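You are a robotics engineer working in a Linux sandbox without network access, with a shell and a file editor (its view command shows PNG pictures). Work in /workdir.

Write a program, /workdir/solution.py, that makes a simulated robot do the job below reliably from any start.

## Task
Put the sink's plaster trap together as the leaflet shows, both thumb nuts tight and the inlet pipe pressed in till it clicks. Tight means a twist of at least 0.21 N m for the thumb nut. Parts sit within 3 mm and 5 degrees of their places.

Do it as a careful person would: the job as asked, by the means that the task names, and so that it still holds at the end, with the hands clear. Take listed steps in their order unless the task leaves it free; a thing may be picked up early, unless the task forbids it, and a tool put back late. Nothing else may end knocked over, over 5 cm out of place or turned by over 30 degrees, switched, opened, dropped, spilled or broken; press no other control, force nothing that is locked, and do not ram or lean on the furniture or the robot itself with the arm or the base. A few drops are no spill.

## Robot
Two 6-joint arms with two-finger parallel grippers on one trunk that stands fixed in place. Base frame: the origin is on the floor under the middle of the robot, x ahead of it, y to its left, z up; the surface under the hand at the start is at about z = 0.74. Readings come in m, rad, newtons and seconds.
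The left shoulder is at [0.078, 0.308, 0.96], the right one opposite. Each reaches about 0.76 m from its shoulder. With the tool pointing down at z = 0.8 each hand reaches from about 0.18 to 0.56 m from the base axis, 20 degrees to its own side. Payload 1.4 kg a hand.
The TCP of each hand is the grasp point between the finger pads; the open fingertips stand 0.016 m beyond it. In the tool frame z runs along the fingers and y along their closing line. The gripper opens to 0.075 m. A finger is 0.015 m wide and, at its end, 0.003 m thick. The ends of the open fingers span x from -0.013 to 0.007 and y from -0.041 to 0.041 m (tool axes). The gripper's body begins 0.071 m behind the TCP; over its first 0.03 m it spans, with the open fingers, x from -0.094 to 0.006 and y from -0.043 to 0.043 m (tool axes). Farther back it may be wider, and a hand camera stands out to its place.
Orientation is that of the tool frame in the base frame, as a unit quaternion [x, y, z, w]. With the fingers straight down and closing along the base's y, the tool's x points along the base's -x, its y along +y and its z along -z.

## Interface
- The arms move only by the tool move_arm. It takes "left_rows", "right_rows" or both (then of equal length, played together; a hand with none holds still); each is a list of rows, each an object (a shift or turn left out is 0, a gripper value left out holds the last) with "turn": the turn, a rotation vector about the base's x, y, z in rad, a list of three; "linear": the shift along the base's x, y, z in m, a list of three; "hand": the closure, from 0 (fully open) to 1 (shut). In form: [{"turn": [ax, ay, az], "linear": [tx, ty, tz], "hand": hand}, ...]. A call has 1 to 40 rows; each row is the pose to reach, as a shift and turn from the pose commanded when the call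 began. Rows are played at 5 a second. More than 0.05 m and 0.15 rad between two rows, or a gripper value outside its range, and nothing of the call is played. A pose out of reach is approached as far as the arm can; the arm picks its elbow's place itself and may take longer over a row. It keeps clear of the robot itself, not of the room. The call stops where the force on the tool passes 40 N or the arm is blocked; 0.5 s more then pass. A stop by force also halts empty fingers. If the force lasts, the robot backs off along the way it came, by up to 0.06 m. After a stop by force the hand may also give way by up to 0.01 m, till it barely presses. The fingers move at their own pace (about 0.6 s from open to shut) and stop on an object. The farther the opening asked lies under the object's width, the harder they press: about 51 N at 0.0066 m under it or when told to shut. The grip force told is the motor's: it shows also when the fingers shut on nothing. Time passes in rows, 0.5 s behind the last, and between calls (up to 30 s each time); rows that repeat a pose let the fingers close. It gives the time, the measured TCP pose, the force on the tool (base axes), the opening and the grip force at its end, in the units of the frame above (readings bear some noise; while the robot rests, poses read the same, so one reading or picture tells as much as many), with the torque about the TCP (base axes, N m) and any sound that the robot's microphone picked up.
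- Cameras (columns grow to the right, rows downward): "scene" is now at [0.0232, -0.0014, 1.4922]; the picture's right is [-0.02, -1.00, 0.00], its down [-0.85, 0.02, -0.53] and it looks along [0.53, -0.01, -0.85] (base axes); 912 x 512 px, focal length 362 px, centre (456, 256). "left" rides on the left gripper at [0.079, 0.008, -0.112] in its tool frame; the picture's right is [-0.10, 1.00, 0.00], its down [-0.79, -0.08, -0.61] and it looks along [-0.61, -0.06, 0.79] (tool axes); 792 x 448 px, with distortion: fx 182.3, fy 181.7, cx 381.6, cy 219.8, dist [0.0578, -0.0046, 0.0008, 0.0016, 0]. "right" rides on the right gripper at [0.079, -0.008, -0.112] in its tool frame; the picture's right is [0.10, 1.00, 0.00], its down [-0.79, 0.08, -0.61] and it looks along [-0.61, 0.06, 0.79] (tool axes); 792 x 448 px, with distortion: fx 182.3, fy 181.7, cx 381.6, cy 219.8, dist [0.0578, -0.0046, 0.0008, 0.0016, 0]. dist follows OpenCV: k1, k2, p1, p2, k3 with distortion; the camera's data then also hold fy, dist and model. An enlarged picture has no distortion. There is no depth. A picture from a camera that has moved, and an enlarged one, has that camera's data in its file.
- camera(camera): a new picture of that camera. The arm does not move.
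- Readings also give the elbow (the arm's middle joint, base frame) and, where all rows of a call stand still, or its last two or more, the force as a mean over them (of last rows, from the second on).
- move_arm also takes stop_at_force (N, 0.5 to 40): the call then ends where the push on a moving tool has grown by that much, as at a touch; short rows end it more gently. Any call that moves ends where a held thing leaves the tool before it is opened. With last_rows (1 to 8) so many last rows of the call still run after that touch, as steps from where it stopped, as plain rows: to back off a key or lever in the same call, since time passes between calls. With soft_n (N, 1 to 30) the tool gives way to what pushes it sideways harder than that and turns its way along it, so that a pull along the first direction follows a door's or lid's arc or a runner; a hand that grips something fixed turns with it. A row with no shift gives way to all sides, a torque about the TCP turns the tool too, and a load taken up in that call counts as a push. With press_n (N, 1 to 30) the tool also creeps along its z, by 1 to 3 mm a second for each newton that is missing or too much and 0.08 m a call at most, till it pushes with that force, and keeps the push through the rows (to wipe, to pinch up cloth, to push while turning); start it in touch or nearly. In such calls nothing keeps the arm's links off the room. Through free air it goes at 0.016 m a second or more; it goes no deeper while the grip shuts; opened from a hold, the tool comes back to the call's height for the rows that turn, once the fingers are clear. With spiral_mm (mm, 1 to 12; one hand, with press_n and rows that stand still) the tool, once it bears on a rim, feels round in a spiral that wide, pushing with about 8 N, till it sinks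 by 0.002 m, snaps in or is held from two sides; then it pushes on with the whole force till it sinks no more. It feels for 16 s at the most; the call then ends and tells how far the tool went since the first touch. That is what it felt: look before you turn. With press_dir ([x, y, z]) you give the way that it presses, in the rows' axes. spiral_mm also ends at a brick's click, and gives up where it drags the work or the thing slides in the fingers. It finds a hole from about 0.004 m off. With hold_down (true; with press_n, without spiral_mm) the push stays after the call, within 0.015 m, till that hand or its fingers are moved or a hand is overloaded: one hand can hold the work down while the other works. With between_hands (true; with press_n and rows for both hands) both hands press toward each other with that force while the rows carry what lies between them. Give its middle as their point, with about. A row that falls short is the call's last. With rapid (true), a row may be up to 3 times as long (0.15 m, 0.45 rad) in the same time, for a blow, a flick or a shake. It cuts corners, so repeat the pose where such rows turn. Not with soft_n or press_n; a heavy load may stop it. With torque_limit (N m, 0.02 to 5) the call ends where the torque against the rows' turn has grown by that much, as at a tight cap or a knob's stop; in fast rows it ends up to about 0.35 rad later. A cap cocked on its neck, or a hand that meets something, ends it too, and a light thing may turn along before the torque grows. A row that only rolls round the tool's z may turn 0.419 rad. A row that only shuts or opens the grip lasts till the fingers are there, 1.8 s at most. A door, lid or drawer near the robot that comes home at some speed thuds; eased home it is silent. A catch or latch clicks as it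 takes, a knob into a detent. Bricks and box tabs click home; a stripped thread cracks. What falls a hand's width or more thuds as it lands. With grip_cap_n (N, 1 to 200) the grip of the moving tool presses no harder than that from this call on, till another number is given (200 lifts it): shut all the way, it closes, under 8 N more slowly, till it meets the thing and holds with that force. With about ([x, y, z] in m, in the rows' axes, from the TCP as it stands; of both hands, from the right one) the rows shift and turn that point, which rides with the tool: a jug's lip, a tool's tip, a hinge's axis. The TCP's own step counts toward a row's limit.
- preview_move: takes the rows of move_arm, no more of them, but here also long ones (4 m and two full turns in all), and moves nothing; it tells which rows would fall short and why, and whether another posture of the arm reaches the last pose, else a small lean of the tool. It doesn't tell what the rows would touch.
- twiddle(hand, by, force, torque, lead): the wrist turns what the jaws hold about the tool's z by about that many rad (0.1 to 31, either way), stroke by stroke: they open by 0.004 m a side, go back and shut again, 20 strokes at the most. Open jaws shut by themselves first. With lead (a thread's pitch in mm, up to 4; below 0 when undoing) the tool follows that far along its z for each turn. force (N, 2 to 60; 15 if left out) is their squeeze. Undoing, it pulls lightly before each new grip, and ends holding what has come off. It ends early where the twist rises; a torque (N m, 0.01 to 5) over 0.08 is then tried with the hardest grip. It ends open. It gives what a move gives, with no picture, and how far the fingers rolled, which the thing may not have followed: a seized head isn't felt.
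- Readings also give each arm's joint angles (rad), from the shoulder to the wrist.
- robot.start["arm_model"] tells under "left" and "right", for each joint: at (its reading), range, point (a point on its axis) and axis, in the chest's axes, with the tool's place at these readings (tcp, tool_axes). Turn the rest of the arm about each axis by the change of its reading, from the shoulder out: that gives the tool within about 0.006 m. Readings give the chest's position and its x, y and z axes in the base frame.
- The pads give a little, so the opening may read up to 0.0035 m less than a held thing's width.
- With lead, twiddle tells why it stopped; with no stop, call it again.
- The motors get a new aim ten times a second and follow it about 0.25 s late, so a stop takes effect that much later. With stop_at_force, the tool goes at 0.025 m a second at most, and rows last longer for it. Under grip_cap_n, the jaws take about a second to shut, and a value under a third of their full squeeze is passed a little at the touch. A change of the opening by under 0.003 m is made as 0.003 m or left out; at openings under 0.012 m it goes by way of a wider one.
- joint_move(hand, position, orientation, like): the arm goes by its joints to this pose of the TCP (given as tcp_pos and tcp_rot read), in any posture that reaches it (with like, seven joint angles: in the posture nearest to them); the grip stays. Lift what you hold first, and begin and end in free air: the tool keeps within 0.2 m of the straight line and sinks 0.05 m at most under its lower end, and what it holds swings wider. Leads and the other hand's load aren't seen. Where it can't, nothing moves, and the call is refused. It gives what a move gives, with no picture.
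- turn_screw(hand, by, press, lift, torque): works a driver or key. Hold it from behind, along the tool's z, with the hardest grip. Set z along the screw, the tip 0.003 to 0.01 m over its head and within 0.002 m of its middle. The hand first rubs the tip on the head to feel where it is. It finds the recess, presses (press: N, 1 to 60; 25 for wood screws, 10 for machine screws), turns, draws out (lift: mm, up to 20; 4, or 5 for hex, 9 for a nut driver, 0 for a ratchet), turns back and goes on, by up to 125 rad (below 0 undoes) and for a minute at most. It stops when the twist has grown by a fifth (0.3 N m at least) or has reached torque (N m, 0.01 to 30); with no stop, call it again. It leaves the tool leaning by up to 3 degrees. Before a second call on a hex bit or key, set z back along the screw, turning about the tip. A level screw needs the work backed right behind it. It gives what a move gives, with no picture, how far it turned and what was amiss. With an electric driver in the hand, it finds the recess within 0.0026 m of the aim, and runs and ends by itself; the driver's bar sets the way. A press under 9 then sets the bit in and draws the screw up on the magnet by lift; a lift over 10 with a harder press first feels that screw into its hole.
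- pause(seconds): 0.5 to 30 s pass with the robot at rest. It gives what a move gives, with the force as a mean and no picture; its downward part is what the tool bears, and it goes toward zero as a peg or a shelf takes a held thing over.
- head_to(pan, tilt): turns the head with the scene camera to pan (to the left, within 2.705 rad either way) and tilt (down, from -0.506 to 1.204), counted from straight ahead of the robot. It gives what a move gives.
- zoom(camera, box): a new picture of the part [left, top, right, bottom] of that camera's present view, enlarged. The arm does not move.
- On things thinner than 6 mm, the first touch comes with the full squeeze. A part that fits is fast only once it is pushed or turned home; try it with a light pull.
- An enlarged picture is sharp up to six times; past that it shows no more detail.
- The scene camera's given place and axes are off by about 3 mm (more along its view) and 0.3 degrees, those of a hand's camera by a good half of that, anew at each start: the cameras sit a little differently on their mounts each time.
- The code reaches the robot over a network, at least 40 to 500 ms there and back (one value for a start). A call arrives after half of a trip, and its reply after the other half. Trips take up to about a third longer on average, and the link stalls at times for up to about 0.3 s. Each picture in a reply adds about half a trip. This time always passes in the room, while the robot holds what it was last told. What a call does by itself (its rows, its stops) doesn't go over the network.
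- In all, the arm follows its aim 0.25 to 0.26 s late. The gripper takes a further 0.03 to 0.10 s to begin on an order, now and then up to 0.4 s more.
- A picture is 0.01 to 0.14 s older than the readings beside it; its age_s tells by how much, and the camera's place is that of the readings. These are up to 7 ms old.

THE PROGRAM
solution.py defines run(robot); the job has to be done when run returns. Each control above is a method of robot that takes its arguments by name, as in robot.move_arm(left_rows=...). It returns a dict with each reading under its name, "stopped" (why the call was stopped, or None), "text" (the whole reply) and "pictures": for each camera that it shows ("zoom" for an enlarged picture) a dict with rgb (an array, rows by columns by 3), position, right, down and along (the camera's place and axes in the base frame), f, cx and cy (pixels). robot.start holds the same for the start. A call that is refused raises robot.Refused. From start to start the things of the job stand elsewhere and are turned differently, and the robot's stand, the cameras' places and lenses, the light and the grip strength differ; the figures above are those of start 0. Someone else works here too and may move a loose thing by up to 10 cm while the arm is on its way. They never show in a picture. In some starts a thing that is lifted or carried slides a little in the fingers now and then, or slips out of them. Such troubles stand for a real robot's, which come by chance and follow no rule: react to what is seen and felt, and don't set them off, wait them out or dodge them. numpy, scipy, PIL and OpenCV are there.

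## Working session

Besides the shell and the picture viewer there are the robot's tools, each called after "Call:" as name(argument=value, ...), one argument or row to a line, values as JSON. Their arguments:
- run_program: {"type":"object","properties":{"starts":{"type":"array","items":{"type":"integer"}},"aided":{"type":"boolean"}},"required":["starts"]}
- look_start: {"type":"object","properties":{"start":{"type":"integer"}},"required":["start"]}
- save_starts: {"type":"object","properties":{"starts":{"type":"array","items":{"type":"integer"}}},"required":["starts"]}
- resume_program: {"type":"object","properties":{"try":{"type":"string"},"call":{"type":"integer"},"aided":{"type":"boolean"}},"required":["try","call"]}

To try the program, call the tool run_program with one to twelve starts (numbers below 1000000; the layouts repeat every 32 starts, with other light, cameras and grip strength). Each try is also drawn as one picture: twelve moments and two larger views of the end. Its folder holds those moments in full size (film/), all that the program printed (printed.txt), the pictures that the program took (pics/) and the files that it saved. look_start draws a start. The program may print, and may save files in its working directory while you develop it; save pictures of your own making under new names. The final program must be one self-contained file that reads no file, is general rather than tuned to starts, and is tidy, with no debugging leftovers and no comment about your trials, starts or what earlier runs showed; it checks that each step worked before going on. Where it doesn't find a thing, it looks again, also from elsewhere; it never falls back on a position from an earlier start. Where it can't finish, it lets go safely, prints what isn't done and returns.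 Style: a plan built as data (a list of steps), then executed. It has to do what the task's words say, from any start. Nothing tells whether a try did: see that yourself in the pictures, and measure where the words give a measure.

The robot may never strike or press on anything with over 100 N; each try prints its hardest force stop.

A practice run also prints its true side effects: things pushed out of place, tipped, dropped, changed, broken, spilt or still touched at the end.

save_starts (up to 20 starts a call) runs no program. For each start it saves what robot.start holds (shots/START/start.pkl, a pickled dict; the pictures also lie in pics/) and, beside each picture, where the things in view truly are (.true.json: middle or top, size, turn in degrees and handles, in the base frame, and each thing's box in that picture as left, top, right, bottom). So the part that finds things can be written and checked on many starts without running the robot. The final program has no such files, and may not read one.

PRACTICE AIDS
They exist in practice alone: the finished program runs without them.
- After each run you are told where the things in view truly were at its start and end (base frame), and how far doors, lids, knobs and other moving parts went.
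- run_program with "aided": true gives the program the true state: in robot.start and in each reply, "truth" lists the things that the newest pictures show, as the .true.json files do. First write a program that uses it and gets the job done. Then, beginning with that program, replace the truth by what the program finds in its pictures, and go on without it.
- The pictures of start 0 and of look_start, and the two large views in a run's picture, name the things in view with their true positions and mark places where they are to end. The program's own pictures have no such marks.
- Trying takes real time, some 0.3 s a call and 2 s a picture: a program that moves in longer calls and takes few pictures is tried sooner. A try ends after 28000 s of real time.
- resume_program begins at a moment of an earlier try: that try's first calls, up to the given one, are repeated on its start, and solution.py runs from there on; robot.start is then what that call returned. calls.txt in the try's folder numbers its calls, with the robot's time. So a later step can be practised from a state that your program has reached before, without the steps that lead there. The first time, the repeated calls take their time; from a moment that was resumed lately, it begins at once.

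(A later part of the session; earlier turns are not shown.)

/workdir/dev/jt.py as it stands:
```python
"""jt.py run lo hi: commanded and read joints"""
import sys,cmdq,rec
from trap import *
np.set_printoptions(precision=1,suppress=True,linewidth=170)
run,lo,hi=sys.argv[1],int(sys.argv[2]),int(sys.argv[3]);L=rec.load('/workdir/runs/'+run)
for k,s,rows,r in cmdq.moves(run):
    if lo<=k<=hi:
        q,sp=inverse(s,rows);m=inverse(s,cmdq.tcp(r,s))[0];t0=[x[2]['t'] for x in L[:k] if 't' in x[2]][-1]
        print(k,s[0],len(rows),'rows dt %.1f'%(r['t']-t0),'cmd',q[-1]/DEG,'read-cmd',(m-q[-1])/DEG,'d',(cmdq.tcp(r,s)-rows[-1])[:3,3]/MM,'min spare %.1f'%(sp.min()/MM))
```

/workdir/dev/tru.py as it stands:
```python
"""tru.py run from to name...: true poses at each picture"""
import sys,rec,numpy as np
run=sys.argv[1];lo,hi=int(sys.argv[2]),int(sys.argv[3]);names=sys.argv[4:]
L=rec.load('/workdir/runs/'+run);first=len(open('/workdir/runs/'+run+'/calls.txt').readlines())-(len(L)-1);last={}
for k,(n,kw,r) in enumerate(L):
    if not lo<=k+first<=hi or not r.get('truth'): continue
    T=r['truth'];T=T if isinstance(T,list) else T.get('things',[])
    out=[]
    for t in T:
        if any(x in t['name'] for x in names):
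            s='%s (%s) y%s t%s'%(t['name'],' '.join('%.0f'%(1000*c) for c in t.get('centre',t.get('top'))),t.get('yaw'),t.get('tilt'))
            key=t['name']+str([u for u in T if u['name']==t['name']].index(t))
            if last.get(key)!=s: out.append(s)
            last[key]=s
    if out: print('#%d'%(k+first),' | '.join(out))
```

```bash
cd /workdir/dev; python3 lg.py 038_start102 100 134 | cut -c1-200; python3 jt.py 038_start102 118 132; cat cmdq.py rec.py
```

```text
== 038_start102
ck 100  . #102 scene blue weir: sup 0.26 shown 0.66 d [-1.3 -0.6 1. ] r 0.6
. #102 scene blue weir: sup 0.26 shown 0.66 d [-1.6 -1. -0.9] r 0.9
. #102 scene blue weir: sup 0.27 shown 0.67 d [-2.4 -0.6 -2.6] r 0.5
. #102 scene blue weir: sup 0.25 shown 0.68 d [-2.4 0.2 -2.8] r 2.2
. #102 scene blue weir: sup 0.07 shown 0.71 d [-0.1 -0.1 -0.5] r 0.4
. #102 scene blue weir: sup 0.09 shown 0.73 d [-0.6 0.1 0. ] r 1.8
. #102 scene blue weir: sup 0.09 shown 0.75 d [-1.4 0.6 -1.3] r 1.9
. #102 scene blue weir: sup 0.09 shown 0.76 d [0.2 0.3 -0.9] r 1.0
. #102 scene blue weir: sup 0.13 shown 0.80 d [0.2 0.2 0.2] r 1.8
. #102 scene blue weir: sup 0.13 shown 0.81 d [0.2 0.8 0.3] r 1.8
. #102 scene blue weir: sup 0.14 shown 0.82 d [0.6 0.8 0.1] r 2.5
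. #102 scene blue weir: sup 0.14 shown 0.82 d [-0.1 1. -1.1] r 2.6
. #102 scene blue weir: sup 0.17 shown 0.86 d [1.9 -0.1 2.5] r 0.6
. #102 scene blue weir: sup 0.16 shown 0.88 d [1.2 -0. 0.8] r 0.3
. #102 scene blue weir: sup 0.17 shown 0.87 d [-0. 0.2 -0.1] r 1.9
. #102 scene blue weir: sup 0.17 shown 0.87 d [-1.4 -0. -0.1] r 1.7
. #102 scene blue weir: sup 0.15 shown 0.92 d [1.1 0.3 1.2] r 3.0
. #102 scene blue weir: sup 0.15 shown 0.93 d [-0. 0.6 2.2] r 2.5
. #102 scene blue weir: sup 0.24 shown 0.97 d [2.7 0.3 2.1] r 1.3
. #102 scene blue weir: sup 0.26 shown 0.99 d [1.6 -0.3 1.7] r 1.6
. #102 scene blue weir: sup 0.27 shown 0.98 d [0.8 -0.3 0.2] r 2.3
. #102 scene blue weir: sup 0.26 shown 0.98 d [0.3 -0.3 -0.9] r 2.4
. #102 scene blue weir: sup 0.26 shown 0.98 d [-0.6 -0.3 -2.7] r 2.3
. #102 scene blue weir: sup 0.25 shown 1.00 d [-1.8 -0.3 -2.5] r 1.8
. #102 scene blue weir: sup 0.22 shown 1.00 d [0.8 -0.8 0.8] r 1.8
off blue weir -0.0 True
Done: slide the blue weir into its slots.
HOP left green weir skew 39 take(729.7 46.8 795.0 y-90.2 t62.9) spare 10 -> seat (311.3 -87.9 789.2 y-152.0 t0.0) spare 34
TROUBLE lift the green weir sticks
Trying again: the green weir sticks.
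ck 119  . #120 scene green weir: sup 0.65 shown 0.82 d [3.1 -5.4 0.2] r 2.9
. #121 scene green weir: sup 0.84 shown 0.83 d [0.7 -5.5 0.3] r 2.2
HOP left green weir skew 39 take(729.9 41.3 794.9 y-92.9 t64.3) spare 13 -> seat (311.3 -87.9 789.2 y-152.0 t0.0) spare 33
TROUBLE take the fingers miss the green weir
Trying again: the fingers miss the green weir.
118 l 7 rows dt 2.0 cmd [ 15.9  73.3  37.1   7.3  61.7 -35.8] read-cmd [ 0.   1.4  0.7 -0.3 -0.2 -0.6] d [ -3.6   0.8 -20.6] min spare 10.6
119 l 31 rows dt 6.8 cmd [-52.7 -12.7 101.5  79.7  86.4   2.4] read-cmd [ 0.2  0.3 -0.3 -0.6 -0.3 -0.3] d [3.6 2.2 0.6] min spare 11.3
122 l 33 rows dt 12.0 cmd [ 16.5  77.9  31.6   8.3  61.6 -35.8] read-cmd [-0.3 -1.1  0.9 -0.2  0.3  0.3] d [1.6 3.5 7.2] min spare 6.2
124 l 4 rows dt 1.6 cmd [ 16.5  80.4  33.2   5.   61.6 -35.6] read-cmd [-0.1 -0.9  0.1  0.5  0.3  0.1] d [1.7 2.1 8.2] min spare 6.9
126 l 3 rows dt 1.5 cmd [ 16.6  82.2  33.6   2.6  61.7 -35.9] read-cmd [-0.2 -0.9 -0.5  0.8  0.3  0.4] d [ 3.1  2.6 11.6] min spare 7.6
127 l 12 rows dt 3.0 cmd [ 16.5  81.7  33.3   3.2  61.9 -35.7] read-cmd [-0.1  0.2  0.2 -0.2  0.1 -0.1] d [-0.3  1.2 -3.3] min spare 6.6
128 l 16 rows dt 3.8 cmd [ 16.6  81.6  32.9   3.7  62.  -35.6] read-cmd [-0.1  0.8 -0.8  0.6  0.1 -0.1] d [-0.6  1.5 -6.3] min spare 6.3
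129 l 20 rows dt 4.7 cmd [ 16.6  81.5  32.4   4.2  62.1 -35.6] read-cmd [ 0.1  0.5  0.4 -0.4  0.3  0. ] d [-1.8 -0.5 -7.5] min spare 6.0
130 l 24 rows dt 5.3 cmd [ 16.5  81.6  31.7   4.8  62.  -35.6] read-cmd [ 0.   0.6  0.8 -0.6  0.1  0.1] d [ -2.9   0.8 -12.2] min spare 5.6
131 l 28 rows dt 6.3 cmd [ 16.5  82.   30.3   5.9  62.  -35.6] read-cmd [ 0.1 -0.1  0.9 -0.7  0.3  0.2] d [-0.8  0.2 -3.6] min spare 4.6
132 l 1 rows dt 1.1 cmd [ 16.5  82.   30.3   5.9  62.  -35.6] read-cmd [-0.  -0.3 -0.3  0.1 -0.4  0.1] d [ 0.8 -1.4  6.4] min spare 5.4
import rec,numpy as np
from trap import *
def tcp(r,s): return pose(r[s+'_tcp_pos'],Rotation.from_quat(r[s+'_tcp_rot']).as_rotvec())
def moves(run):
    L=rec.load('/workdir/runs/'+run);C={s:tcp(L[0][2],s) for s in SIDES}
    for k,(n,kw,r) in enumerate(L):
        if n!='move_arm' or 'refused' in r: continue
        for s in SIDES:
            if s+'_rows' in kw:
                rows=[]
                for w in kw[s+'_rows']:
                    T=C[s].copy();T[:3,:3]=Rotation.from_rotvec(w['turn']).as_matrix()@T[:3,:3];T[:3,3]+=w['linear'];rows.append(T)
                C[s]=tcp(r,s) if r['stopped'] or 'out of reach' in r['text'] else rows[-1]
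                yield k,s,np.array(rows),r
"""Recording and replaying proxies for the robot."""
import pickle,glob,os,numpy as np
from PIL import Image
def strip(r):
    r=dict(r)
    if r.get('pictures'): r['pictures']={k:{a:b for a,b in p.items() if a!='rgb'} for k,p in r['pictures'].items()}
    return r
class Recorder:
    def __init__(s,robot):
        s.robot=robot;s.start=robot.start;s.Refused=robot.Refused;s.f=open('rec.pkl','wb');s.n=0
        pickle.dump(('start',{},strip(robot.start)),s.f)
    def __getattr__(s,name):
        def call(**kw):
            try: r=getattr(s.robot,name)(**kw)
            except s.Refused as e:
                pickle.dump((name,kw,{'refused':str(e)}),s.f);s.f.flush();s.n+=1;raise
            pickle.dump((name,kw,strip(r)),s.f);s.f.flush();s.n+=1;s.last=r
            return r
        return call
def load(run,rgb=True):
    out=[];f=open(run+'/rec.pkl','rb')
    while True:
        try: out.append(pickle.load(f))
        except EOFError: break
    files=[f for f in sorted(glob.glob(run+'/pics/*.png'),key=lambda f:int(os.path.basename(f).split('_')[0])) if '/000_' not in f]
    need=[p for n,kw,r in out[1:] for p in (r.get('pictures') or {}).values()]
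    for p,f in zip(need[::-1],files[::-1]): p['file']=f
    return out
def rgb(p): return np.array(Image.open(p['file']).convert('RGB'))
def filled(r):
    r=dict(r)
    if r.get('pictures'): r['pictures']={k:dict(p,rgb=rgb(p)) if 'file' in p else p for k,p in r['pictures'].items()}
    return r
class Replay:
    """Serves the recorded replies in order; raises StopIteration where the calls part."""
    Refused=RuntimeError
    def __init__(s,run):
        s.L=load('/workdir/runs/'+run);s.k=0;s.n=0;s.start=dict(s.L[0][2])
        if s.start.get('pictures'): s.start['pictures']={c:dict(p,rgb=np.zeros((512,912,3) if c in('scene','zoom') else (448,792,3),np.uint8)) for c,p in s.start['pictures'].items()}
    def __getattr__(s,name):
        def call(**kw):
            s.k+=1;s.n+=1
            if s.k>=len(s.L) or s.L[s.k][0]!=name: raise StopIteration('%d: %s'%(s.n,name))
            return filled(s.L[s.k][2])
        return call
```

```bash
cd /workdir/dev; python3 lg.py 038_start43 30 240 | grep -v '^ *\.' | cut -c1-220; python3 tru.py 038_start43 60 110 blue
```

```text
== 038_start43
ck 41  . #42 scene pipe: sup 0.12 shown 1.00 d [-0.4 0.6 0.5] r 0.9
HOP left yellow weir skew 30 take(654.3 49.4 808.4 y-92.3 t60.4) spare 43 -> seat (370.2 -92.8 789.0 y-176.3 t0.0) spare 154
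TROUBLE lift the yellow weir sticks
Trying again: the yellow weir sticks.
ck 57  . #58 scene yellow weir: sup 0.34 shown 0.83 d [-4.8 3.4 -0.6] r 5.1
HOP left blue weir skew 39 take(693.9 49.0 814.0 y-96.5 t69.2) spare 33 -> seat (411.0 -90.1 774.0 y-176.3 t0.0) spare 154
bear #69 l at [684.8 43.5 825.2] err [0. 0. 0.] F [2.4 -0.2 -0.3] w 10.0 STOP stopped in row 17 (left hand): the force on the tool passed its limit at 40 N (the readings are from after the stop); the 
TROUBLE lift the blue weir sticks
Trying again: the blue weir sticks.
ck 74  . #75 scene blue weir: sup 0.78 shown 0.84 d [-3.8 -5. -0.3] r 1.6
HOP right tank take(387.4 -157.8 827.0 y-86.3 t0.0) spare 142 -> spot (405.0 -60.0 740.0 y-161.3 t0.0) spare 127
ck 91  HOP right blue weir skew 36 take(693.5 -48.3 819.8 y91.5 t52.8) spare 34 -> seat (431.6 -55.2 774.0 y18.7 t0.0) spare 97
TROUBLE lift the blue weir is not in the fingers
Trying again: the blue weir is not in the fingers.
ck 104  . #105 scene green weir: sup 0.33 shown 0.16 d [-0. -0. -0.] r 0.1
HOP right blue weir skew 36 take(692.6 -42.1 819.6 y91.3 t52.8) spare 31 -> seat (431.5 -55.2 774.0 y18.7 t0.0) spare 94
go #119 r at [450. -110. 921.] err [-0.2 -3.4 -3.3] F [7.4 1.9 0.4] w 3.9 in tank (-27.8 6.0 106.4 y179.3 t0.5)
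slide #121 r at [449.1 -108.3 903.5] err [0.7 -3.6 -1. ] F [-4.5 -0.7 -1.1] w 3.9 in tank (-27.7 4.4 90.0 y179.6 t0.3)
shake #124 r at [449.4 -108. 897.6] err [0.3 -1.5 14.8] F [0.1 -0.3 4.4] w 3.9 in tank (-29.1 0.9 85.3 y179.6 t1.0)
bear #125 r at [448.4 -108.8 914. ] err [-0.5 -2.3 6.3] F [-5.3 -1. -3. ] w 3.9 in tank (-27.0 1.2 101.8 y179.6 t0.7)
slide #126 r at [450.4 -108.3 907.8] err [1.3 -1.9 3.9] F [1.8 -0.1 0.2] w 3.9 in tank (-29.7 1.9 95.1 y179.7 t0.7)
shake #129 r at [448.8 -106.9 882.8] err [-0. -1.4 0.4] F [-1.9 0.7 -0.3] w 3.9 in tank (-27.3 0.7 70.7 y179.8 t0.4)
ck 133  . #137 scene blue weir: sup 0.30 shown 0.63 d [-1.8 -0.3 -0.3] r 3.0
off blue weir 0.0 True
Done: slide the blue weir into its slots.
HOP right yellow weir skew 39 take(721.6 -43.8 806.7 y89.1 t52.7) spare 4 -> seat (392.9 -68.3 789.0 y18.7 t0.1) spare 130
TROUBLE slide the right arm does not reach the place
Trying again: the right arm does not reach the place.
ck 142  . #143 scene yellow weir: sup 0.57 shown 0.83 d [-7.1 1.6 -1.5] r 0.5
HOP right tank take(383.6 -0.3 827.3 y108.6 t10.0) spare 52 -> spot (405.0 -60.0 740.0 y-161.3 t0.0) spare 49
ck 157  HOP right yellow weir skew 39 take(723.0 -43.5 807.1 y96.0 t62.8) spare 28 -> seat (392.7 -64.2 789.0 y18.7 t0.0) spare 128
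TROUBLE slide the right arm does not reach the place
Trying again: the right arm does not reach the place.
ck 164  . #165 scene yellow weir: sup -0.00 shown 0.52 d [-0.3 -1.6 -0. ] r 0.1
HOP right green weir skew 42 take(731.8 -42.9 799.8 y86.2 t51.7) spare -9 -> seat (353.8 -77.3 789.0 y18.7 t0.0) spare 136
TROUBLE take the fingers miss the green weir
Trying again: the fingers miss the green weir.
ck 180  . #181 scene yellow weir: sup 0.19 shown 0.82 d [-0. 0.5 0.1] r 1.2
HOP right yellow weir skew 39 take(719.9 -31.3 806.3 y92.3 t60.3) spare 18 -> seat (392.7 -64.2 789.0 y18.7 t0.0) spare 126
TROUBLE slide the right arm does not reach the place
Trying again: the right arm does not reach the place.
ck 190  . #191 scene yellow weir: sup 0.46 shown 0.70 d [-4.1 -9. -0.8] r 2.3
HOP left green weir skew 39 take(696.9 95.5 794.2 y-103.7 t67.6) spare 36 -> seat (353.8 -77.3 789.0 y-161.3 t0.0) spare 120
TROUBLE slide the left arm does not reach the place
Trying again: the left arm does not reach the place.
ck 204  . #205 scene green weir: sup 0.16 shown 0.88 d [-2.5 5. -4.4] r 0.5
HOP left green weir skew 33 take(713.9 99.2 810.0 y-95.4 t64.8) spare 11 -> seat (353.8 -77.3 789.0 y-161.3 t0.0) spare 117
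TROUBLE slide the left arm does not reach the place
Trying again: the left arm does not reach the place.
ck 211  HOP left green weir skew 39 take(714.4 98.2 814.4 y-89.8 t64.3) spare 12 -> seat (353.8 -77.3 789.0 y-161.3 t0.0) spare 117
TROUBLE take the green weir is not where it was
Trying again: the green weir is not where it was.
ck 223  HOP left green weir skew 42 take(716.7 97.4 815.6 y-85.3 t59.8) spare 2 -> seat (353.8 -77.3 789.0 y-161.3 t0.0) spare 120
TROUBLE take the fingers miss the green weir
Trying again: the fingers miss the green weir.
Traceback (most recent call last):
File "/workdir/dev/hooks.py", line 124, in harness
f.carry_out(steps);print('FINAL #%d'%robot.n)
~~~~~~~~~~~^^^^^^^
File "/workdir/dev/trap.py", line 2108, in carry_out
raise Trouble("too many tries")
trap.Trouble: too many tries
#60 tall blue weir (703 0 784) y180.0 t6
#68 tall blue weir (698 -3 784) y-179.0 t4
#69 tall blue weir (693 -7 788) y180.0 t14
#70 tall blue weir (696 -4 788) y-179.0 t8
#71 tall blue weir (700 -5 784) y-180.0 t0
#100 tall blue weir (697 0 784) y180.0 t5
#101 tall blue weir (691 5 790) y-180.0 t17
#102 tall blue weir (699 1 784) y180.0 t0
```

```bash
cd /workdir/dev; python3 tru.py 038_start43 1 240 yellow green | head -70;  grep -n "yellow" ../runs/038_start43/log.txt | sed -n 1,60p | cut -c1-170 | grep -v known
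```

```text
#1 middle yellow weir (660 0 779) y180.0 t0 | low green weir (740 0 774) y180.0 t0
#45 yellow pot (902 100 754) y-168.0 t0
#51 middle yellow weir (658 -1 779) y-179.0 t5
#52 middle yellow weir (653 -4 785) y180.0 t16
#53 middle yellow weir (698 -21 852) y-156.0 t26
#54 middle yellow weir (615 -65 743) y-36.0 t90
#55 middle yellow weir (615 -65 742) y83.0 t90
#116 low green weir (739 0 774) y180.0 t0
#177 low green weir (738 25 774) y-180.0 t6
8:. #9 scene yellow weir: sup 0.78 shown 1.00 d [-0.6 -0.4  1.2] r 1.9
23:  . #19 scene yellow weir: sup 0.86 shown 0.83 d [0.3 0.  0.1] r 0.2
68:  . #42 scene yellow weir: sup 0.84 shown 0.83 d [0.3 0.  0.1] r 0.2
79:HOP left yellow weir skew 30 take(654.3 49.4 808.4 y-92.3 t60.4) q[ 17.  65.  60.  -2.  59. -42.] spare 43 -> seat (370.2 -92.8 789.0 y-176.3 t0.0) q[ 37.  29. 110.  -
82:    . #46 left yellow weir: sup 0.64 shown 0.82 d [ 1.9  0.2 -1.9] r 1.8
84:    . #48 left yellow weir: sup 0.59 shown 0.77 d [ 0.9 -0.8  1.9] r 0.3
93:    TROUBLE lift the yellow weir sticks
94:Trying again: the yellow weir sticks.
105:  . #58 scene yellow weir: sup 0.34 shown 0.83 d [-4.8  3.4 -0.6] r 5.1
106:  . #60 scene yellow weir: sup 0.26 shown 0.83 d [-5.4  3.3  0.1] r 5.3
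107:  . #60 scene yellow weir: sup 0.26 shown 0.83 d [-10.    3.5   0.2] r 2.0
108:  . #60 scene yellow weir: sup 0.75 shown 0.55 d [53.4  0.9 -0. ] r 1.3
143:  . #75 scene yellow weir: sup 0.60 shown 0.41 d [-3.9 -2.  -4. ] r 5.5
144:  . #77 scene yellow weir: sup 0.27 shown 0.64 d [ 0.   0.4 -0.5] r 1.2
145:  . #77 scene yellow weir: sup 0.67 shown 0.66 d [13.3 -4.3  0.1] r 1.0
178:  . #92 scene yellow weir: sup 0.46 shown 0.67 d [ 0.5  2.1 -0.3] r 1.2
179:  . #94 scene yellow weir: sup 0.66 shown 0.66 d [0.5 0.1 0. ] r 0.9
207:  . #105 scene yellow weir: sup 0.42 shown 0.83 d [ 1.   2.3 -1.1] r 0.9
208:  . #106 scene yellow weir: sup 0.40 shown 0.84 d [0.2 0.4 0. ] r 0.4
209:  . #106 scene yellow weir: sup 0.61 shown 0.83 d [-0.4  2.4  0.4] r 0.3
260:  . #134 scene yellow weir: sup 0.45 shown 0.83 d [-0.3  0.6 -1.8] r 2.8
261:  . #135 scene yellow weir: sup 0.56 shown 0.83 d [ 1.5  0.2 -1.3] r 1.2
305:HOP right yellow weir skew 39 take(721.6 -43.8 806.7 y89.1 t52.7) q[ 19.  80.  27.  20.  75. -49.] spare 4 -> seat (392.9 -68.3 789.0 y18.7 t0.1) q[ 16.  30.  97.  54
308:    . #139 right yellow weir: sup 0.18 shown 0.76 d [ 2.  -3.1  1.3] r 0.9
309:    . #139 right yellow weir: sup 0.44 shown 0.71 d [14.9 -2.5 -5.8] r 1.8
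320:  . #143 scene yellow weir: sup 0.57 shown 0.83 d [-7.1  1.6 -1.5] r 0.5
321:  . #144 scene yellow weir: sup 0.21 shown 0.65 d [-1.1  1.4 -0. ] r 0.1
322:  . #144 scene yellow weir: sup 0.62 shown 0.83 d [-7.3  1.6 -3.3] r 4.4
352:  . #158 scene yellow weir: sup 0.56 shown 0.81 d [ 1.1  0.  -1. ] r 0.5
361:HOP right yellow weir skew 39 take(723.0 -43.5 807.1 y96.0 t62.8) q[ 18.  71.  51.  -5.  71. -45.] spare 28 -> seat (392.7 -64.2 789.0 y18.7 t0.0) q[ 14.  32.  96.  5
364:    . #161 right yellow weir: sup 0.25 shown 0.71 d [ 9.4 -2.2  9.7] r 4.7
365:    . #161 right yellow weir: sup 0.39 shown 0.67 d [12.   0.1 -5. ] r 5.5
366:    . #161 right yellow weir: sup 0.37 shown 0.69 d [12.2  0.1 -6.3] r 4.6
377:  . #165 scene yellow weir: sup -0.00 shown 0.52 d [-0.3 -1.6 -0. ] r 0.1
378:  . #166 scene yellow weir: sup 0.02 shown 0.52 d [ 0.4 -1.4 -0. ] r 0.1
379:  . #166 scene yellow weir: sup 0.66 shown 0.79 d [-10.1  -1.6  -3.2] r 3.3
410:  . #181 scene yellow weir: sup 0.19 shown 0.82 d [-0.   0.5  0.1] r 1.2
411:  . #182 scene yellow weir: sup 0.20 shown 0.70 d [ 0.4 -0.   0.2] r 0.6
412:  . #182 scene yellow weir: sup 0.46 shown 0.79 d [-5.9 12.1  0.1] r 2.6
422:HOP right yellow weir skew 39 take(719.9 -31.3 806.3 y92.3 t60.3) q[ 19.  74.  43.   2.  71. -43.] spare 18 -> seat (392.7 -64.2 789.0 y18.7 t0.0) q[ 14.  33.  95.  5
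425:    . #185 right yellow weir: sup 0.57 shown 0.61 d [ 4.9 -8.3  2.9] r 4.1
427:    . #187 right yellow weir: sup 0.26 shown 0.61 d [ 0.2 -1.5 -5.8] r 1.0
428:    . #187 right yellow weir: sup 0.36 shown 0.36 d [16.  28.8  2. ] r 5.1
429:    . #187 right yellow weir: sup 0.39 shown 0.72 d [ 5.  10.1 19.5] r 2.7
440:  . #191 scene yellow weir: sup 0.46 shown 0.70 d [-4.1 -9.  -0.8] r 2.3
441:  . #192 scene yellow weir: sup 0.26 shown 0.72 d [-4.8 -0.2  0.1] r 3.0
442:  . #192 scene yellow weir: sup 0.68 shown 0.80 d [-5.1 -9.  -2.3] r 5.9
477:  . #205 scene yellow weir: sup 0.56 shown 0.56 d [ 0.1  0.3 -0.2] r 0.2
```

```bash
cd /workdir/runs; for d in 038* 037_start1*; do echo == $d; awk '/^HOP/{h=($0~/skew/); if(h){printf "\n%s %s %s %s: ", $2,$3,$6,substr($0,index($0,"q["),32)}} /TAKE/{t=1} /LIFT|TROUBLE/{t=0} h&&t&&/(slide|shake|grip) #/{match($0,/err \[[^]]*\]/); s=substr($0,RSTART+5,RLENGTH-6); gsub(/ +/,",",s); sub(/^,/,"",s); printf "%s(%s) ", substr($1,1,2), s}' $d/log.txt; echo; done | cut -c1-330
```

```text
== 038_start102

left yellow 24 q[ 19.  65.  52.  22.  65. -53.]: sl(-2.2,0.1,0.5) sl(-1.3,0.3,1.7) gr(-10.,1.1,0.,) 
left blue 24 q[ 13.  73.  46.   4.  46. -39.]: sl(-1.8,1.2,-2.8) sl(0.7,0.6,2.,) gr(-4.4,-1.6,-0.2) 
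left green 39 q[ 16.  80.  36.   3.  65. -39.]: sl(-0.5,1.4,-4.1) sh(1.6,1.7,-2.1) sl(2.8,1.5,2.6) sh(-0.6,2.2,-7.4) sh(-1.3,1.5,-4.6) sh(1.7,0.7,5.,) sh(0.2,0.,2.7) gr(-2.,-2.,2.1) 
left green 39 q[ 17.  79.  39.  -2.  66. -39.]: sl(0.2,1.7,-0.9) sl(1.4,2.1,2.5) sh(0.1,2.6,-5.,) sh(-0.4,1.6,-5.5) sh(-1.4,-1.2,-4.,) sh(-1.8,0.7,-6.7) sh(1.2,-0.3,5.2) gr(3.,-2.,15.2) 
left green 36 q[ 15.  76.  50. -15.  60. -38.]: sl(2.2,2.7,3.5) sh(-1.4,2.5,-11.1) sh(1.4,-0.,7.1) sh(-0.2,0.7,-0.7) sl(-0.3,-0.9,2.7) gr(-3.3,-4.7,2.9) 
== 038_start107

left yellow 30 q[ 17.  66.  60.  -2.  58. -42.]: sl(1.1,-0.1,1.5) sl(1.1,0.3,2.3) gr(-2.3,-3.3,2.4) 
left yellow 24 q[ 14.  72.  49.   2.  46. -37.]: sl(3.9,-0.7,6.3) sh(0.2,0.5,-3.7) sl(1.7,-0.1,1.7) gr(-1.1,-0.5,2.2) 
right blue 30 q[ 16.  68.  52.   5.  58. -42.]: sl(-0.5,0.8,0.1) sl(-0.1,1.4,0.8) gr(-5.3,5.8,2.,) 
right green 39 q[ 18.  82.  29.  11.  69. -43.]: sl(2.6,1.3,4.1) sh(2.8,0.2,10.6) sh(-4.3,-1.6,-17.3) sh(-7.5,-2.7,-19.9) sh(0.,0.,0.) sl(2.7,2.8,5.1) sh(9.4,5.,25.6) sh(1.,0.3,3.2) gr(6.,3.6,20.4) 
right green 39 q[ 18.  78.  39.   4.  70. -43.]: 
right green 36 q[ 16.  77.  48. -14.  60. -37.]: sl(5.8,-11.3,-5.8) sh(6.6,-10.2,-6.1) sh(3.4,-4.4,0.4) sh(0.1,-3.2,-10.4) sh(0.8,-1.1,-0.9) sl(0.3,-0.6,2.6) gr(-3.7,5.2,3.1) 
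== 038_start130

left yellow 18 q[ 15.  69.  53.  10.  45. -46.]: sl(0.5,-2.5,4.8) sh(-1.3,-0.6,-6.9) sh(-1.9,0.4,-3.1) sl(1.,-1.,5.9) sh(1.,-1.1,5.4) sh(0.2,0.2,0.9) gr(-5.5,-1.6,-0.6) 
left blue 27 q[ 14.  73.  48.  -1.  49. -36.]: sl(-7.,-7.7,-1.9) sh(-5.7,-7.,-4.9) sh(-2.9,-4.5,-3.5) sh(-0.7,-1.9,-0.2) sl(0.6,-1.5,4.2) sh(-3.2,-1.3,-9.4) sh(-0.8,-2.,0.7) gr(-5.4,-2.8,1.6) 
== 038_start43

left yellow 30 q[ 17.  65.  60.  -2.  59. -42.]: sl(0.8,-0.9,3.6) sl(1.1,-1.6,4.6) sh(0.7,0.4,-1.5) gr(-1.3,-0.2,-1.5) 
left blue 39 q[ 17.  71.  55. -14.  63. -35.]: sl(1.1,-0.7,5.4) sh(0.2,-0.4,0.,) sl(-0.1,0.4,0.9) gr(-2.9,-1.5,1.4) 
right blue 36 q[ 20.  65.  55.   8.  73. -50.]: sl(-0.2,-0.7,1.6) sl(-0.9,-0.7,0.7) gr(-5.8,3.6,-0.,) 
right blue 36 q[ 20.  66.  53.   9.  74. -49.]: sl(0.2,-0.1,3.1) sl(0.7,-0.3,5.5) sh(-0.1,-2.,-0.6) gr(-4.7,0.5,-0.5) 
right yellow 39 q[ 19.  80.  27.  20.  75. -49.]: 
right yellow 39 q[ 18.  71.  51.  -5.  71. -45.]: 
right green 42 q[ 20.  87.  13.  28.  76. -47.]: sl(-0.3,-0.3,-1.5) sl(2.5,-0.5,6.3) sh(-1.4,-0.7,-4.1) sh(-1.,-0.1,-5.,) sh(2.,1.3,8.5) sh(-0.5,-0.8,-0.,) gr(4.1,0.5,10.4) 
right yellow 39 q[ 19.  74.  43.   2.  71. -43.]: sl(-0.9,-1.6,-1.4) 
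left green 39 q[ 12.  72.  56. -13.  57. -45.]: 
left green 33 q[ 13.  74.  47.  -5.  65. -44.]: 
left green 39 q[ 14.  73.  48.  -5.  68. -40.]: sl(-3.6,-4.4,2.,) sh(-2.9,-4.5,0.7) sh(-2.7,-3.8,-4.2) sh(-1.8,-1.7,-3.7) 
left green 42 q[ 16.  75.  40.   5.  75. -42.]: sl(-3.,-4.8,2.6) sh(-4.7,-6.4,-2.5) sh(-1.6,-2.4,-1.1) sl(1.1,-5.4,13.9) sh(-0.9,-3.3,3.7) sh(-0.7,-1.7,1.1) gr(-0.8,-1.5,1.,) 
== 038_start75

right yellow 24 q[ 19.  63.  56.  18.  66. -53.]: sl(-0.5,0.8,0.8) sl(-1.1,1.2,0.,) gr(-11.5,-0.3,-1.4) 
right blue 30 q[ 17.  70.  45.  14.  62. -47.]: sl(-1.3,0.9,-1.1) sl(0.3,-0.,1.3) gr(-7.3,5.7,-0.2) 
right green 45 q[ 20.  79.  36.   7.  79. -47.]: sl(0.5,0.4,2.3) sl(-0.7,0.9,2.4) gr(-4.,3.6,-0.2) 
== 038_start98

left yellow 18 q[ 15.  68.  54.   9.  45. -46.]: sl(0.5,-0.8,3.6) sl(-1.7,0.2,0.8) gr(-4.6,-3.5,2.6) 
right blue 33 q[ 17.  69.  52.   1.  60. -41.]: sl(1.3,2.8,5.4) sh(-0.4,-1.1,-4.9) sh(0.5,-0.4,-2.3) sl(2.2,0.4,5.8) sh(-0.8,-1.7,-6.5) sh(1.4,-0.1,3.6) sh(-0.6,-0.1,-2.4) gr(-7.6,3.1,-2.3) 
right green 45 q[ 19.  81.  34.   3.  74. -41.]: sl(-2.,2.2,2.1) sl(-0.6,1.8,2.7) sh(-1.8,-1.5,-5.6) sh(1.2,-0.4,2.8) gr(-4.1,7.8,3.5) 
left green 30 q[ 12.  74.  53. -12.  58. -38.]: sl(-1.2,1.2,1.1) sl(-3.5,0.8,-3.4) sh(-0.6,1.,-0.4) gr(-3.6,-0.8,-0.4) 
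== 037_start102

left yellow 15 q[ 13.  70.  49.  18.  41. -49.]: sl(-2.1,-0.6,-4.5) sh(-3.3,-0.7,-5.3) sh(0.2,-0.3,1.2) sl(0.7,0.6,4.,) sh(0.6,-0.3,-1.9) gr(-2.5,-0.2,-4.9) 
left blue 24 q[ 13.  73.  46.   4.  46. -39.]: sl(-0.3,-0.5,2.2) sl(0.6,-0.9,5.2) sh(-0.5,-0.5,-3.,) gr(-2.,-1.4,-3.4) 
left blue 15 q[ 11.  79.  30.  23.  37. -39.]: 
left blue 15 q[ 11.  79.  31.  22.  37. -39.]: 
left blue 24 q[ 16.  75.  31.  32.  59. -46.]: 
left blue 15 q[ 11.  79.  32.  22.  37. -39.]: 
left blue 27 q[ 18.  77.  23.  39.  68. -49.]: 
left blue 21 q[ 14.  75.  32.  29.  52. -44.]: 
== 037_start107

left yellow 30 q[ 17.  66.  60.  -2.  58. -42.]: sl(0.7,-1.2,4.1) sh(-0.,0.2,-2.1) sl(-0.2,0.2,0.6) gr(0.1,-2.8,1.3) 
left yellow 30 q[ 15.  67.  61.  -7.  54. -38.]: sl(-0.2,-0.5,-0.2) sl(-3.1,-0.9,-5.4) sh(-2.8,-0.2,-7.1) sh(-1.3,0.7,-5.3) sh(-0.3,0.,-2.8) gr(-0.9,-0.3,-2.6) 
left yellow 15 q[ 15.  65.  46.  35.  62. -48.]: 
left blue 36 q[ 15.  79.  36.   0.  55. -28.]: sl(0.7,0.6,2.4) sl(0.3,0.9,0.7) gr(3.6,-0.4,9.4) 
left blue 42 q[ 19.  78.  36.   2.  67. -31.]: sl(-1.4,0.3,-3.3) sl(-1.6,0.3,-1.6) gr(1.1,-3.1,5.3) 
right blue 36 q[ 20.  77.  29.  23.  73. -49.]: 
== 037_start130

left yellow 18 q[ 14.  69.  52.  10.  45. -46.]: sl(0.6,-2.3,5.1) sh(-1.2,-0.1,-6.4) sh(-1.7,-0.1,-1.,) sl(0.3,-1.5,6.7) sh(0.9,-0.5,5.7) sh(-0.4,-1.,1.3) gr(-1.5,-1.2,-0.1) 
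left blue 27 q[ 14.  74.  44.   2.  49. -36.]: sl(2.1,-2.,9.2) sh(-1.1,0.,-2.5) sl(1.7,0.8,6.3) sh(-0.8,2.,-4.6) sh(2.3,-2.,6.8) sh(-1.,-0.1,-0.3) gr(-2.1,-1.1,-1.1) 
left blue 27 q[ 14.  84.  22.  18.  48. -35.]: sl(-2.,-5.3,8.3) sh(-3.8,-4.5,-2.,) sh(-0.2,-3.2,6.2) sh(-1.5,-1.1,-3.8) sl(-0.1,-1.1,6.6) sh(-0.2,-1.3,-0.7) gr(-0.7,-2.1,1.8) 
left blue 9 q[ 16.  77.  37.   6.  59. -23.]: sl(-1.8,-1.,-7.1) sh(-0.3,-1.5,2.2) sl(1.7,-1.7,6.9) sh(-0.7,-1.2,-1.,) gr(-5.7,-5.,-1.3) 
left green 42 q[ 18.  82.  33.   1.  69. -37.]: sl(0.1,-1.,5.9) sh(1.7,-0.2,5.5) sh(1.9,-0.,3.3) sl(1.7,0.7,4.2) sh(-2.,-0.5,-8.6) sh(0.1,0.4,-0.7) gr(-2.7,-1.6,-1.4) 
left green 39 q[ 17.  89.  19.   8.  63. -34.]: sl(-4.7,-11.2,-5.5) sh(-5.3,-9.3,-9.6) sh(-2.5,-5.3,-7.,) sh(-3.2,-0.6,-8.3) sh(-2.8,-1.7,-6.6) sh(0.,0.,0.) sl(-3.9,1.5,-11.7) sh(-3.8,1.8,-8.3) sh(-0.5,0.6,0.8) gr(-0.6,0.3,1.,) 
left green 45 q[ 20.  81.  38.  -7.  73. -36.]: sl(-3.7,-4.2,0.5) sh(-1.1,-3.7,2.,) sl(0.8,-3.5,6.3) sh(-2.4,-3.4,-0.2) sh(0.7,-3.2,1.4) gr(-0.8,-4.9,0.9) 
left green 45 q[ 20.  79.  45. -13.  74. -37.]: sl(-1.4,-3.8,4.2) sh(-1.2,-2.3,-3.,) sl(0.7,-4.2,7.1) sh(-0.2,-2.3,-2.8) sh(-2.1,-0.4,-7.2) sh(-2.1,0.1,-7.1) sh(1.1,-1.2,6.4) sh(-1.,-0.5,-2.9) gr(-0.6,-0.1,-0.3) 
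left green 24 q[ 14.  84.  23.  20.  52. -38.]: 
right green 45 q[ 19.  82.  28.  12.  79. -48.]: sl(-0.1,2.4,2.4) sl(1.7,0.4,7.,) sh(1.3,-1.2,-1.5) gr(-3.8,-2.5,-6.4) 
right green 45 q[ 18.  78.  42.  -4.  74. -43.]: sl(0.1,-2.4,-0.4) sl(2.,-2.2,3.7) sh(-0.4,-6.1,-11.4) sh(1.7,-2.6,0.7) gr(-0.,-2.,0.3) 
== 037_start134

left yellow 24 q[ 19.  64.  55.  19.  65. -54.]: sl(-0.1,1.5,2.5) sl(2.6,2.5,5.2) sh(-1.5,2.1,-7.3) sh(-0.5,1.7,-2.8) gr(-9.5,-0.,-3.7) 
right blue 30 q[ 16.  71.  46.   8.  57. -42.]: sl(-2.,-2.3,-5.,) sh(-0.7,-3.,-5.4) sh(1.6,-1.8,1.8) sl(2.5,-2.4,7.6) sh(-0.2,-1.6,0.9) gr(-1.,2.9,5.9) 
right blue 24 q[ 15.  89.  13.  20.  46. -31.]: sl(-2.1,-1.5,-4.4) sh(-0.9,-3.5,-1.7) sl(0.4,-2.4,3.,) sh(-1.8,-1.5,-2.2) gr(-1.9,-1.3,-2.1) 
== 037_start139

right yellow 24 q[ 20.  63.  56.  18.  66. -53.]: sl(-1.5,2.4,2.,) sl(-2.8,2.1,-2.3) sh(-2.2,-0.6,-6.3) sh(-1.3,0.3,-2.9) gr(-1.5,1.5,2.2) 
right blue 30 q[ 17.  69.  48.  11.  62. -47.]: sl(-0.9,2.7,2.4) sl(-2.2,2.4,0.5) sh(-0.7,0.4,-0.6) gr(-1.5,0.9,-1.5) 
```

```bash
cd /workdir/dev; python3 tru.py 038_start98 100 175 green | head -12; grep -E '^HOP|offsets' ../runs/038_start98/log.txt ../runs/038_start102/log.txt ../runs/038_start75/log.txt ../runs/038_start107/log.txt -h | grep -E 'weir|offsets' | cut -c1-130; cat tck.py
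```

```text
#100 low green weir (740 0 774) y180.0 t0
#112 low green weir (739 0 774) y-180.0 t0
#135 low green weir (739 10 774) y179.0 t3
#136 low green weir (738 46 773) y-179.0 t9
offsets [-0.2 -0.1  0.2  0.4 -1.7  3.6] base [ 2.9  3.8 -1.9 -0.   0.   0. ]
offsets [-0.3  0.1  0.1  0.1 -1.2 -0.6] base [ 0.8 -2.8 -1.3  0.  -0.  -0. ]
HOP left yellow weir skew 18 take(657.7 44.5 805.1 y-93.2 t61.3) q[ 15.  68.  54.   9.  45. -46.] spare 32 -> seat (377.6 37.1 789
HOP right blue weir skew 33 take(695.1 -49.9 815.3 y90.8 t60.9) q[ 17.  69.  52.   1.  60. -41.] spare 29 -> seat (399.6 5.7 774.0
HOP right green weir skew 45 take(733.2 -49.1 795.3 y89.8 t61.8) q[ 19.  81.  34.   3.  74. -41.] spare 6 -> seat (343.0 64.9 788.
HOP left green weir skew 30 take(725.7 89.5 794.1 y-96.1 t67.9) q[ 12.  74.  53. -12.  58. -38.] spare 30 -> seat (303.2 75.1 789.
offsets [ 0.7  0.4  0.3  1.6  3.8 -2.4] base [ 4.5 -5.2 -1.   0.  -0.  -0.1]
offsets [ 0.3 -0.2  0.1 -0.2  1.3 -0.9] base [-5.4  2.7 -1.  -0.  -0.   0. ]
HOP left yellow weir skew 24 take(652.3 46.8 807.3 y-89.9 t45.6) q[ 19.  65.  52.  22.  65. -53.] spare 30 -> seat (347.7 -68.8 78
HOP left blue weir skew 24 take(692.0 48.0 814.5 y-91.5 t65.9) q[ 13.  73.  46.   4.  46. -39.] spare 21 -> seat (383.8 -49.5 774.
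HOP left green weir skew 39 take(729.7 46.8 795.0 y-90.2 t62.9) q[ 16.  80.  36.   3.  65. -39.] spare 10 -> seat (311.3 -87.9 789
HOP left green weir skew 39 take(729.9 41.3 794.9 y-92.9 t64.3) q[ 17.  79.  39.  -2.  66. -39.] spare 13 -> seat (311.3 -87.9 789
HOP left green weir skew 36 take(726.1 47.0 793.9 y-102.3 t70.4) q[ 15.  76.  50. -15.  60. -38.] spare 27 -> seat (311.3 -87.9 78
offsets [ 0.   0.2  0.3 -5.3 -0.9  0.3] base [-23.1   6.    0.8   0.   -0.    0.1]
offsets [-0.4  0.3 -0.1  2.9 -0.2 -2. ] base [ 5.1  5.   0.5 -0.   0.  -0. ]
HOP right yellow weir skew 24 take(650.4 -45.0 807.2 y91.3 t46.6) q[ 19.  63.  56.  18.  66. -53.] spare 36 -> seat (397.4 -64.7 7
HOP right blue weir skew 30 take(689.4 -45.4 816.1 y90.4 t54.9) q[ 17.  70.  45.  14.  62. -47.] spare 19 -> seat (436.5 -51.9 774
HOP right green weir skew 45 take(727.5 -44.3 799.0 y90.0 t57.3) q[ 20.  79.  36.   7.  79. -47.] spare 10 -> seat (358.9 -77.6 78
offsets [-0.2  0.   0.2 -5.1 -0.8  0.1] base [-25.8   1.4   1.1   0.   -0.    0.1]
offsets [-0.1  0.2  0.4  2.4 -0.2 -2.2] base [ 5.9 -0.7  0.6 -0.   0.  -0. ]
HOP left yellow weir skew 30 take(648.9 45.9 808.4 y-92.0 t60.3) q[ 17.  66.  60.  -2.  58. -42.] spare 42 -> seat (367.2 -117.7 7
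HOP left yellow weir skew 24 take(649.2 40.7 804.6 y-88.5 t65.2) q[ 14.  72.  49.   2.  46. -37.] spare 10 -> seat (367.2 -117.7 7
HOP right blue weir skew 30 take(688.6 -47.7 815.5 y90.4 t59.6) q[ 16.  68.  52.   5.  58. -42.] spare 29 -> seat (401.4 -73.4 774
HOP right green weir skew 39 take(726.9 -47.0 795.7 y89.8 t58.5) q[ 18.  82.  29.  11.  69. -43.] spare 5 -> seat (346.7 -134.6 78
HOP right green weir skew 39 take(722.8 -47.0 795.4 y92.0 t60.0) q[ 18.  78.  39.   4.  70. -43.] spare 13 -> seat (346.7 -134.6 7
HOP right green weir skew 36 take(724.6 -47.6 793.3 y101.3 t70.0) q[ 16.  77.  48. -14.  60. -37.] spare 24 -> seat (306.0 -108.0 
"""tck.py run:ck ...: plans the rest of a job offline from a checkpoint."""
import os;os.environ['OMP_NUM_THREADS']='1'
import sys,time,pickle
from trap import *
import hooks,tplan
def plan(name):
    run,n=name.split(':')
    class R: pass
    f,old=hooks.restore(run,int(n),R());w=f.world;P=f.planner;steps=[s for s in assembly(w) if s.name in [x.name for x in old] and s.part.parent is not w.tank];out=[];worst=0
    while steps and len(out)<30:
        t=time.time();P.easiest_first(steps);s=steps[0]
        if not s.part.known(): out.append('MISSING '+s.part.name);steps.pop(0);continue
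        try: h=P.next_hop(steps)
        except Trouble: out.append('NONE '+s.part.name+hooks.short(s.part.pose()));steps.pop(0);continue
        worst=max(worst,time.time()-t);out.append(tplan.brief(h,P))
        if h.step: h.part.put(w.tank.pose()@s.seat,spread(1,1),w.tank);steps.pop(0)
        else: h.part.put(h.goal,loose(1,1))
    return '== %s (%d hops, %.0fs) '%(name,len(out),worst)+' '.join(out)
if __name__=='__main__':
    from multiprocessing import Pool
    for l in Pool(2).imap(plan,sys.argv[1:]): print(l,flush=True)
```

```bash
cd /workdir/dev; cat sub.py; grep -n "trim\|take_up\|strain\|PULL\|PARK" ../src/*.py | cut -c1-170
```

```text
def sub(path,a,b):
    path='/workdir/src/'+path if '/' not in path else path
    s=open(path).read();assert s.count(a)==1,(path,a,s.count(a));open(path,'w').write(s.replace(a,b))
../src/a_geometry.py:1:"""Assemble the plaster trap: weirs, strainer basket, lid, thumb nuts and inlet pipe.
../src/e_arm.py:9:PARK = np.array([-0.9, -0.2, 1.75, 1.42, np.pi / 2, 0.0])
../src/e_arm.py:14:    return np.r_[q[0], PARK[1:]]
../src/e_arm.py:85:        self.heading, self.trim = np.zeros(6), np.zeros(3)
../src/e_arm.py:116:        return shifted(forward(self.side, np.clip(q, JOINT_MIN + 0.015, JOINT_MAX - 0.015)), self.trim)
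../src/e_arm.py:121:    def take_up(self, axes=1.0):
../src/e_arm.py:123:        self.trim += axes * np.clip(self.error(), -0.01, 0.01)
../src/e_arm.py:140:    def follow(self, path, free=True, strains=0.0, **options):
../src/e_arm.py:143:        for aim, strained in zip(path, path + strains):
../src/e_arm.py:146:            poses.append(self.command(strained, self.heading))
../src/e_arm.py:157:        path, self.trim = [self.aim + self.offsets()], np.zeros(3)
../src/e_arm.py:170:    def strain(self, q, point):
../src/e_arm.py:178:        strains = np.array([self.strain(q, point) for q in path]) * np.reshape(forces, (-1, 1))
../src/e_arm.py:179:        return self.follow(path, False, strains)
../src/e_arm.py:197:            self.take_up(0.5 * (attempt > 0))
../src/g_plan.py:86:    radius = np.linalg.norm(tools[..., :2, 3] - arm.links(PARK)[0, :2, 3], axis=-1)
../src/h_job.py:5:PULL = 5
../src/h_job.py:25:            arm.go([tucked(arm.joints()), PARK])
../src/h_job.py:48:        within, arm.trim = np.cumprod((spare > 2 * MM) & (room > 0.02)).sum(), np.zeros(3)
../src/h_job.py:85:            self.travel(arm, PARK)
../src/h_job.py:138:        self.rise(arm, height, PULL * askew)
../src/h_job.py:211:                arm.take_up(Z)
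../src/h_job.py:233:            out = top - arm.links(PARK)[0, :3, 3]
../src/h_job.py:353:            if np.abs(arm.joints() - PARK).max() > 0.1:
../src/h_job.py:357:                self.travel(arm, PARK)
../src/h_job.py:376:            self.travel(self.unsurveyed.pop(0), PARK)
../src/h_job.py:385:        self.travel(hop.arm, PARK)
```

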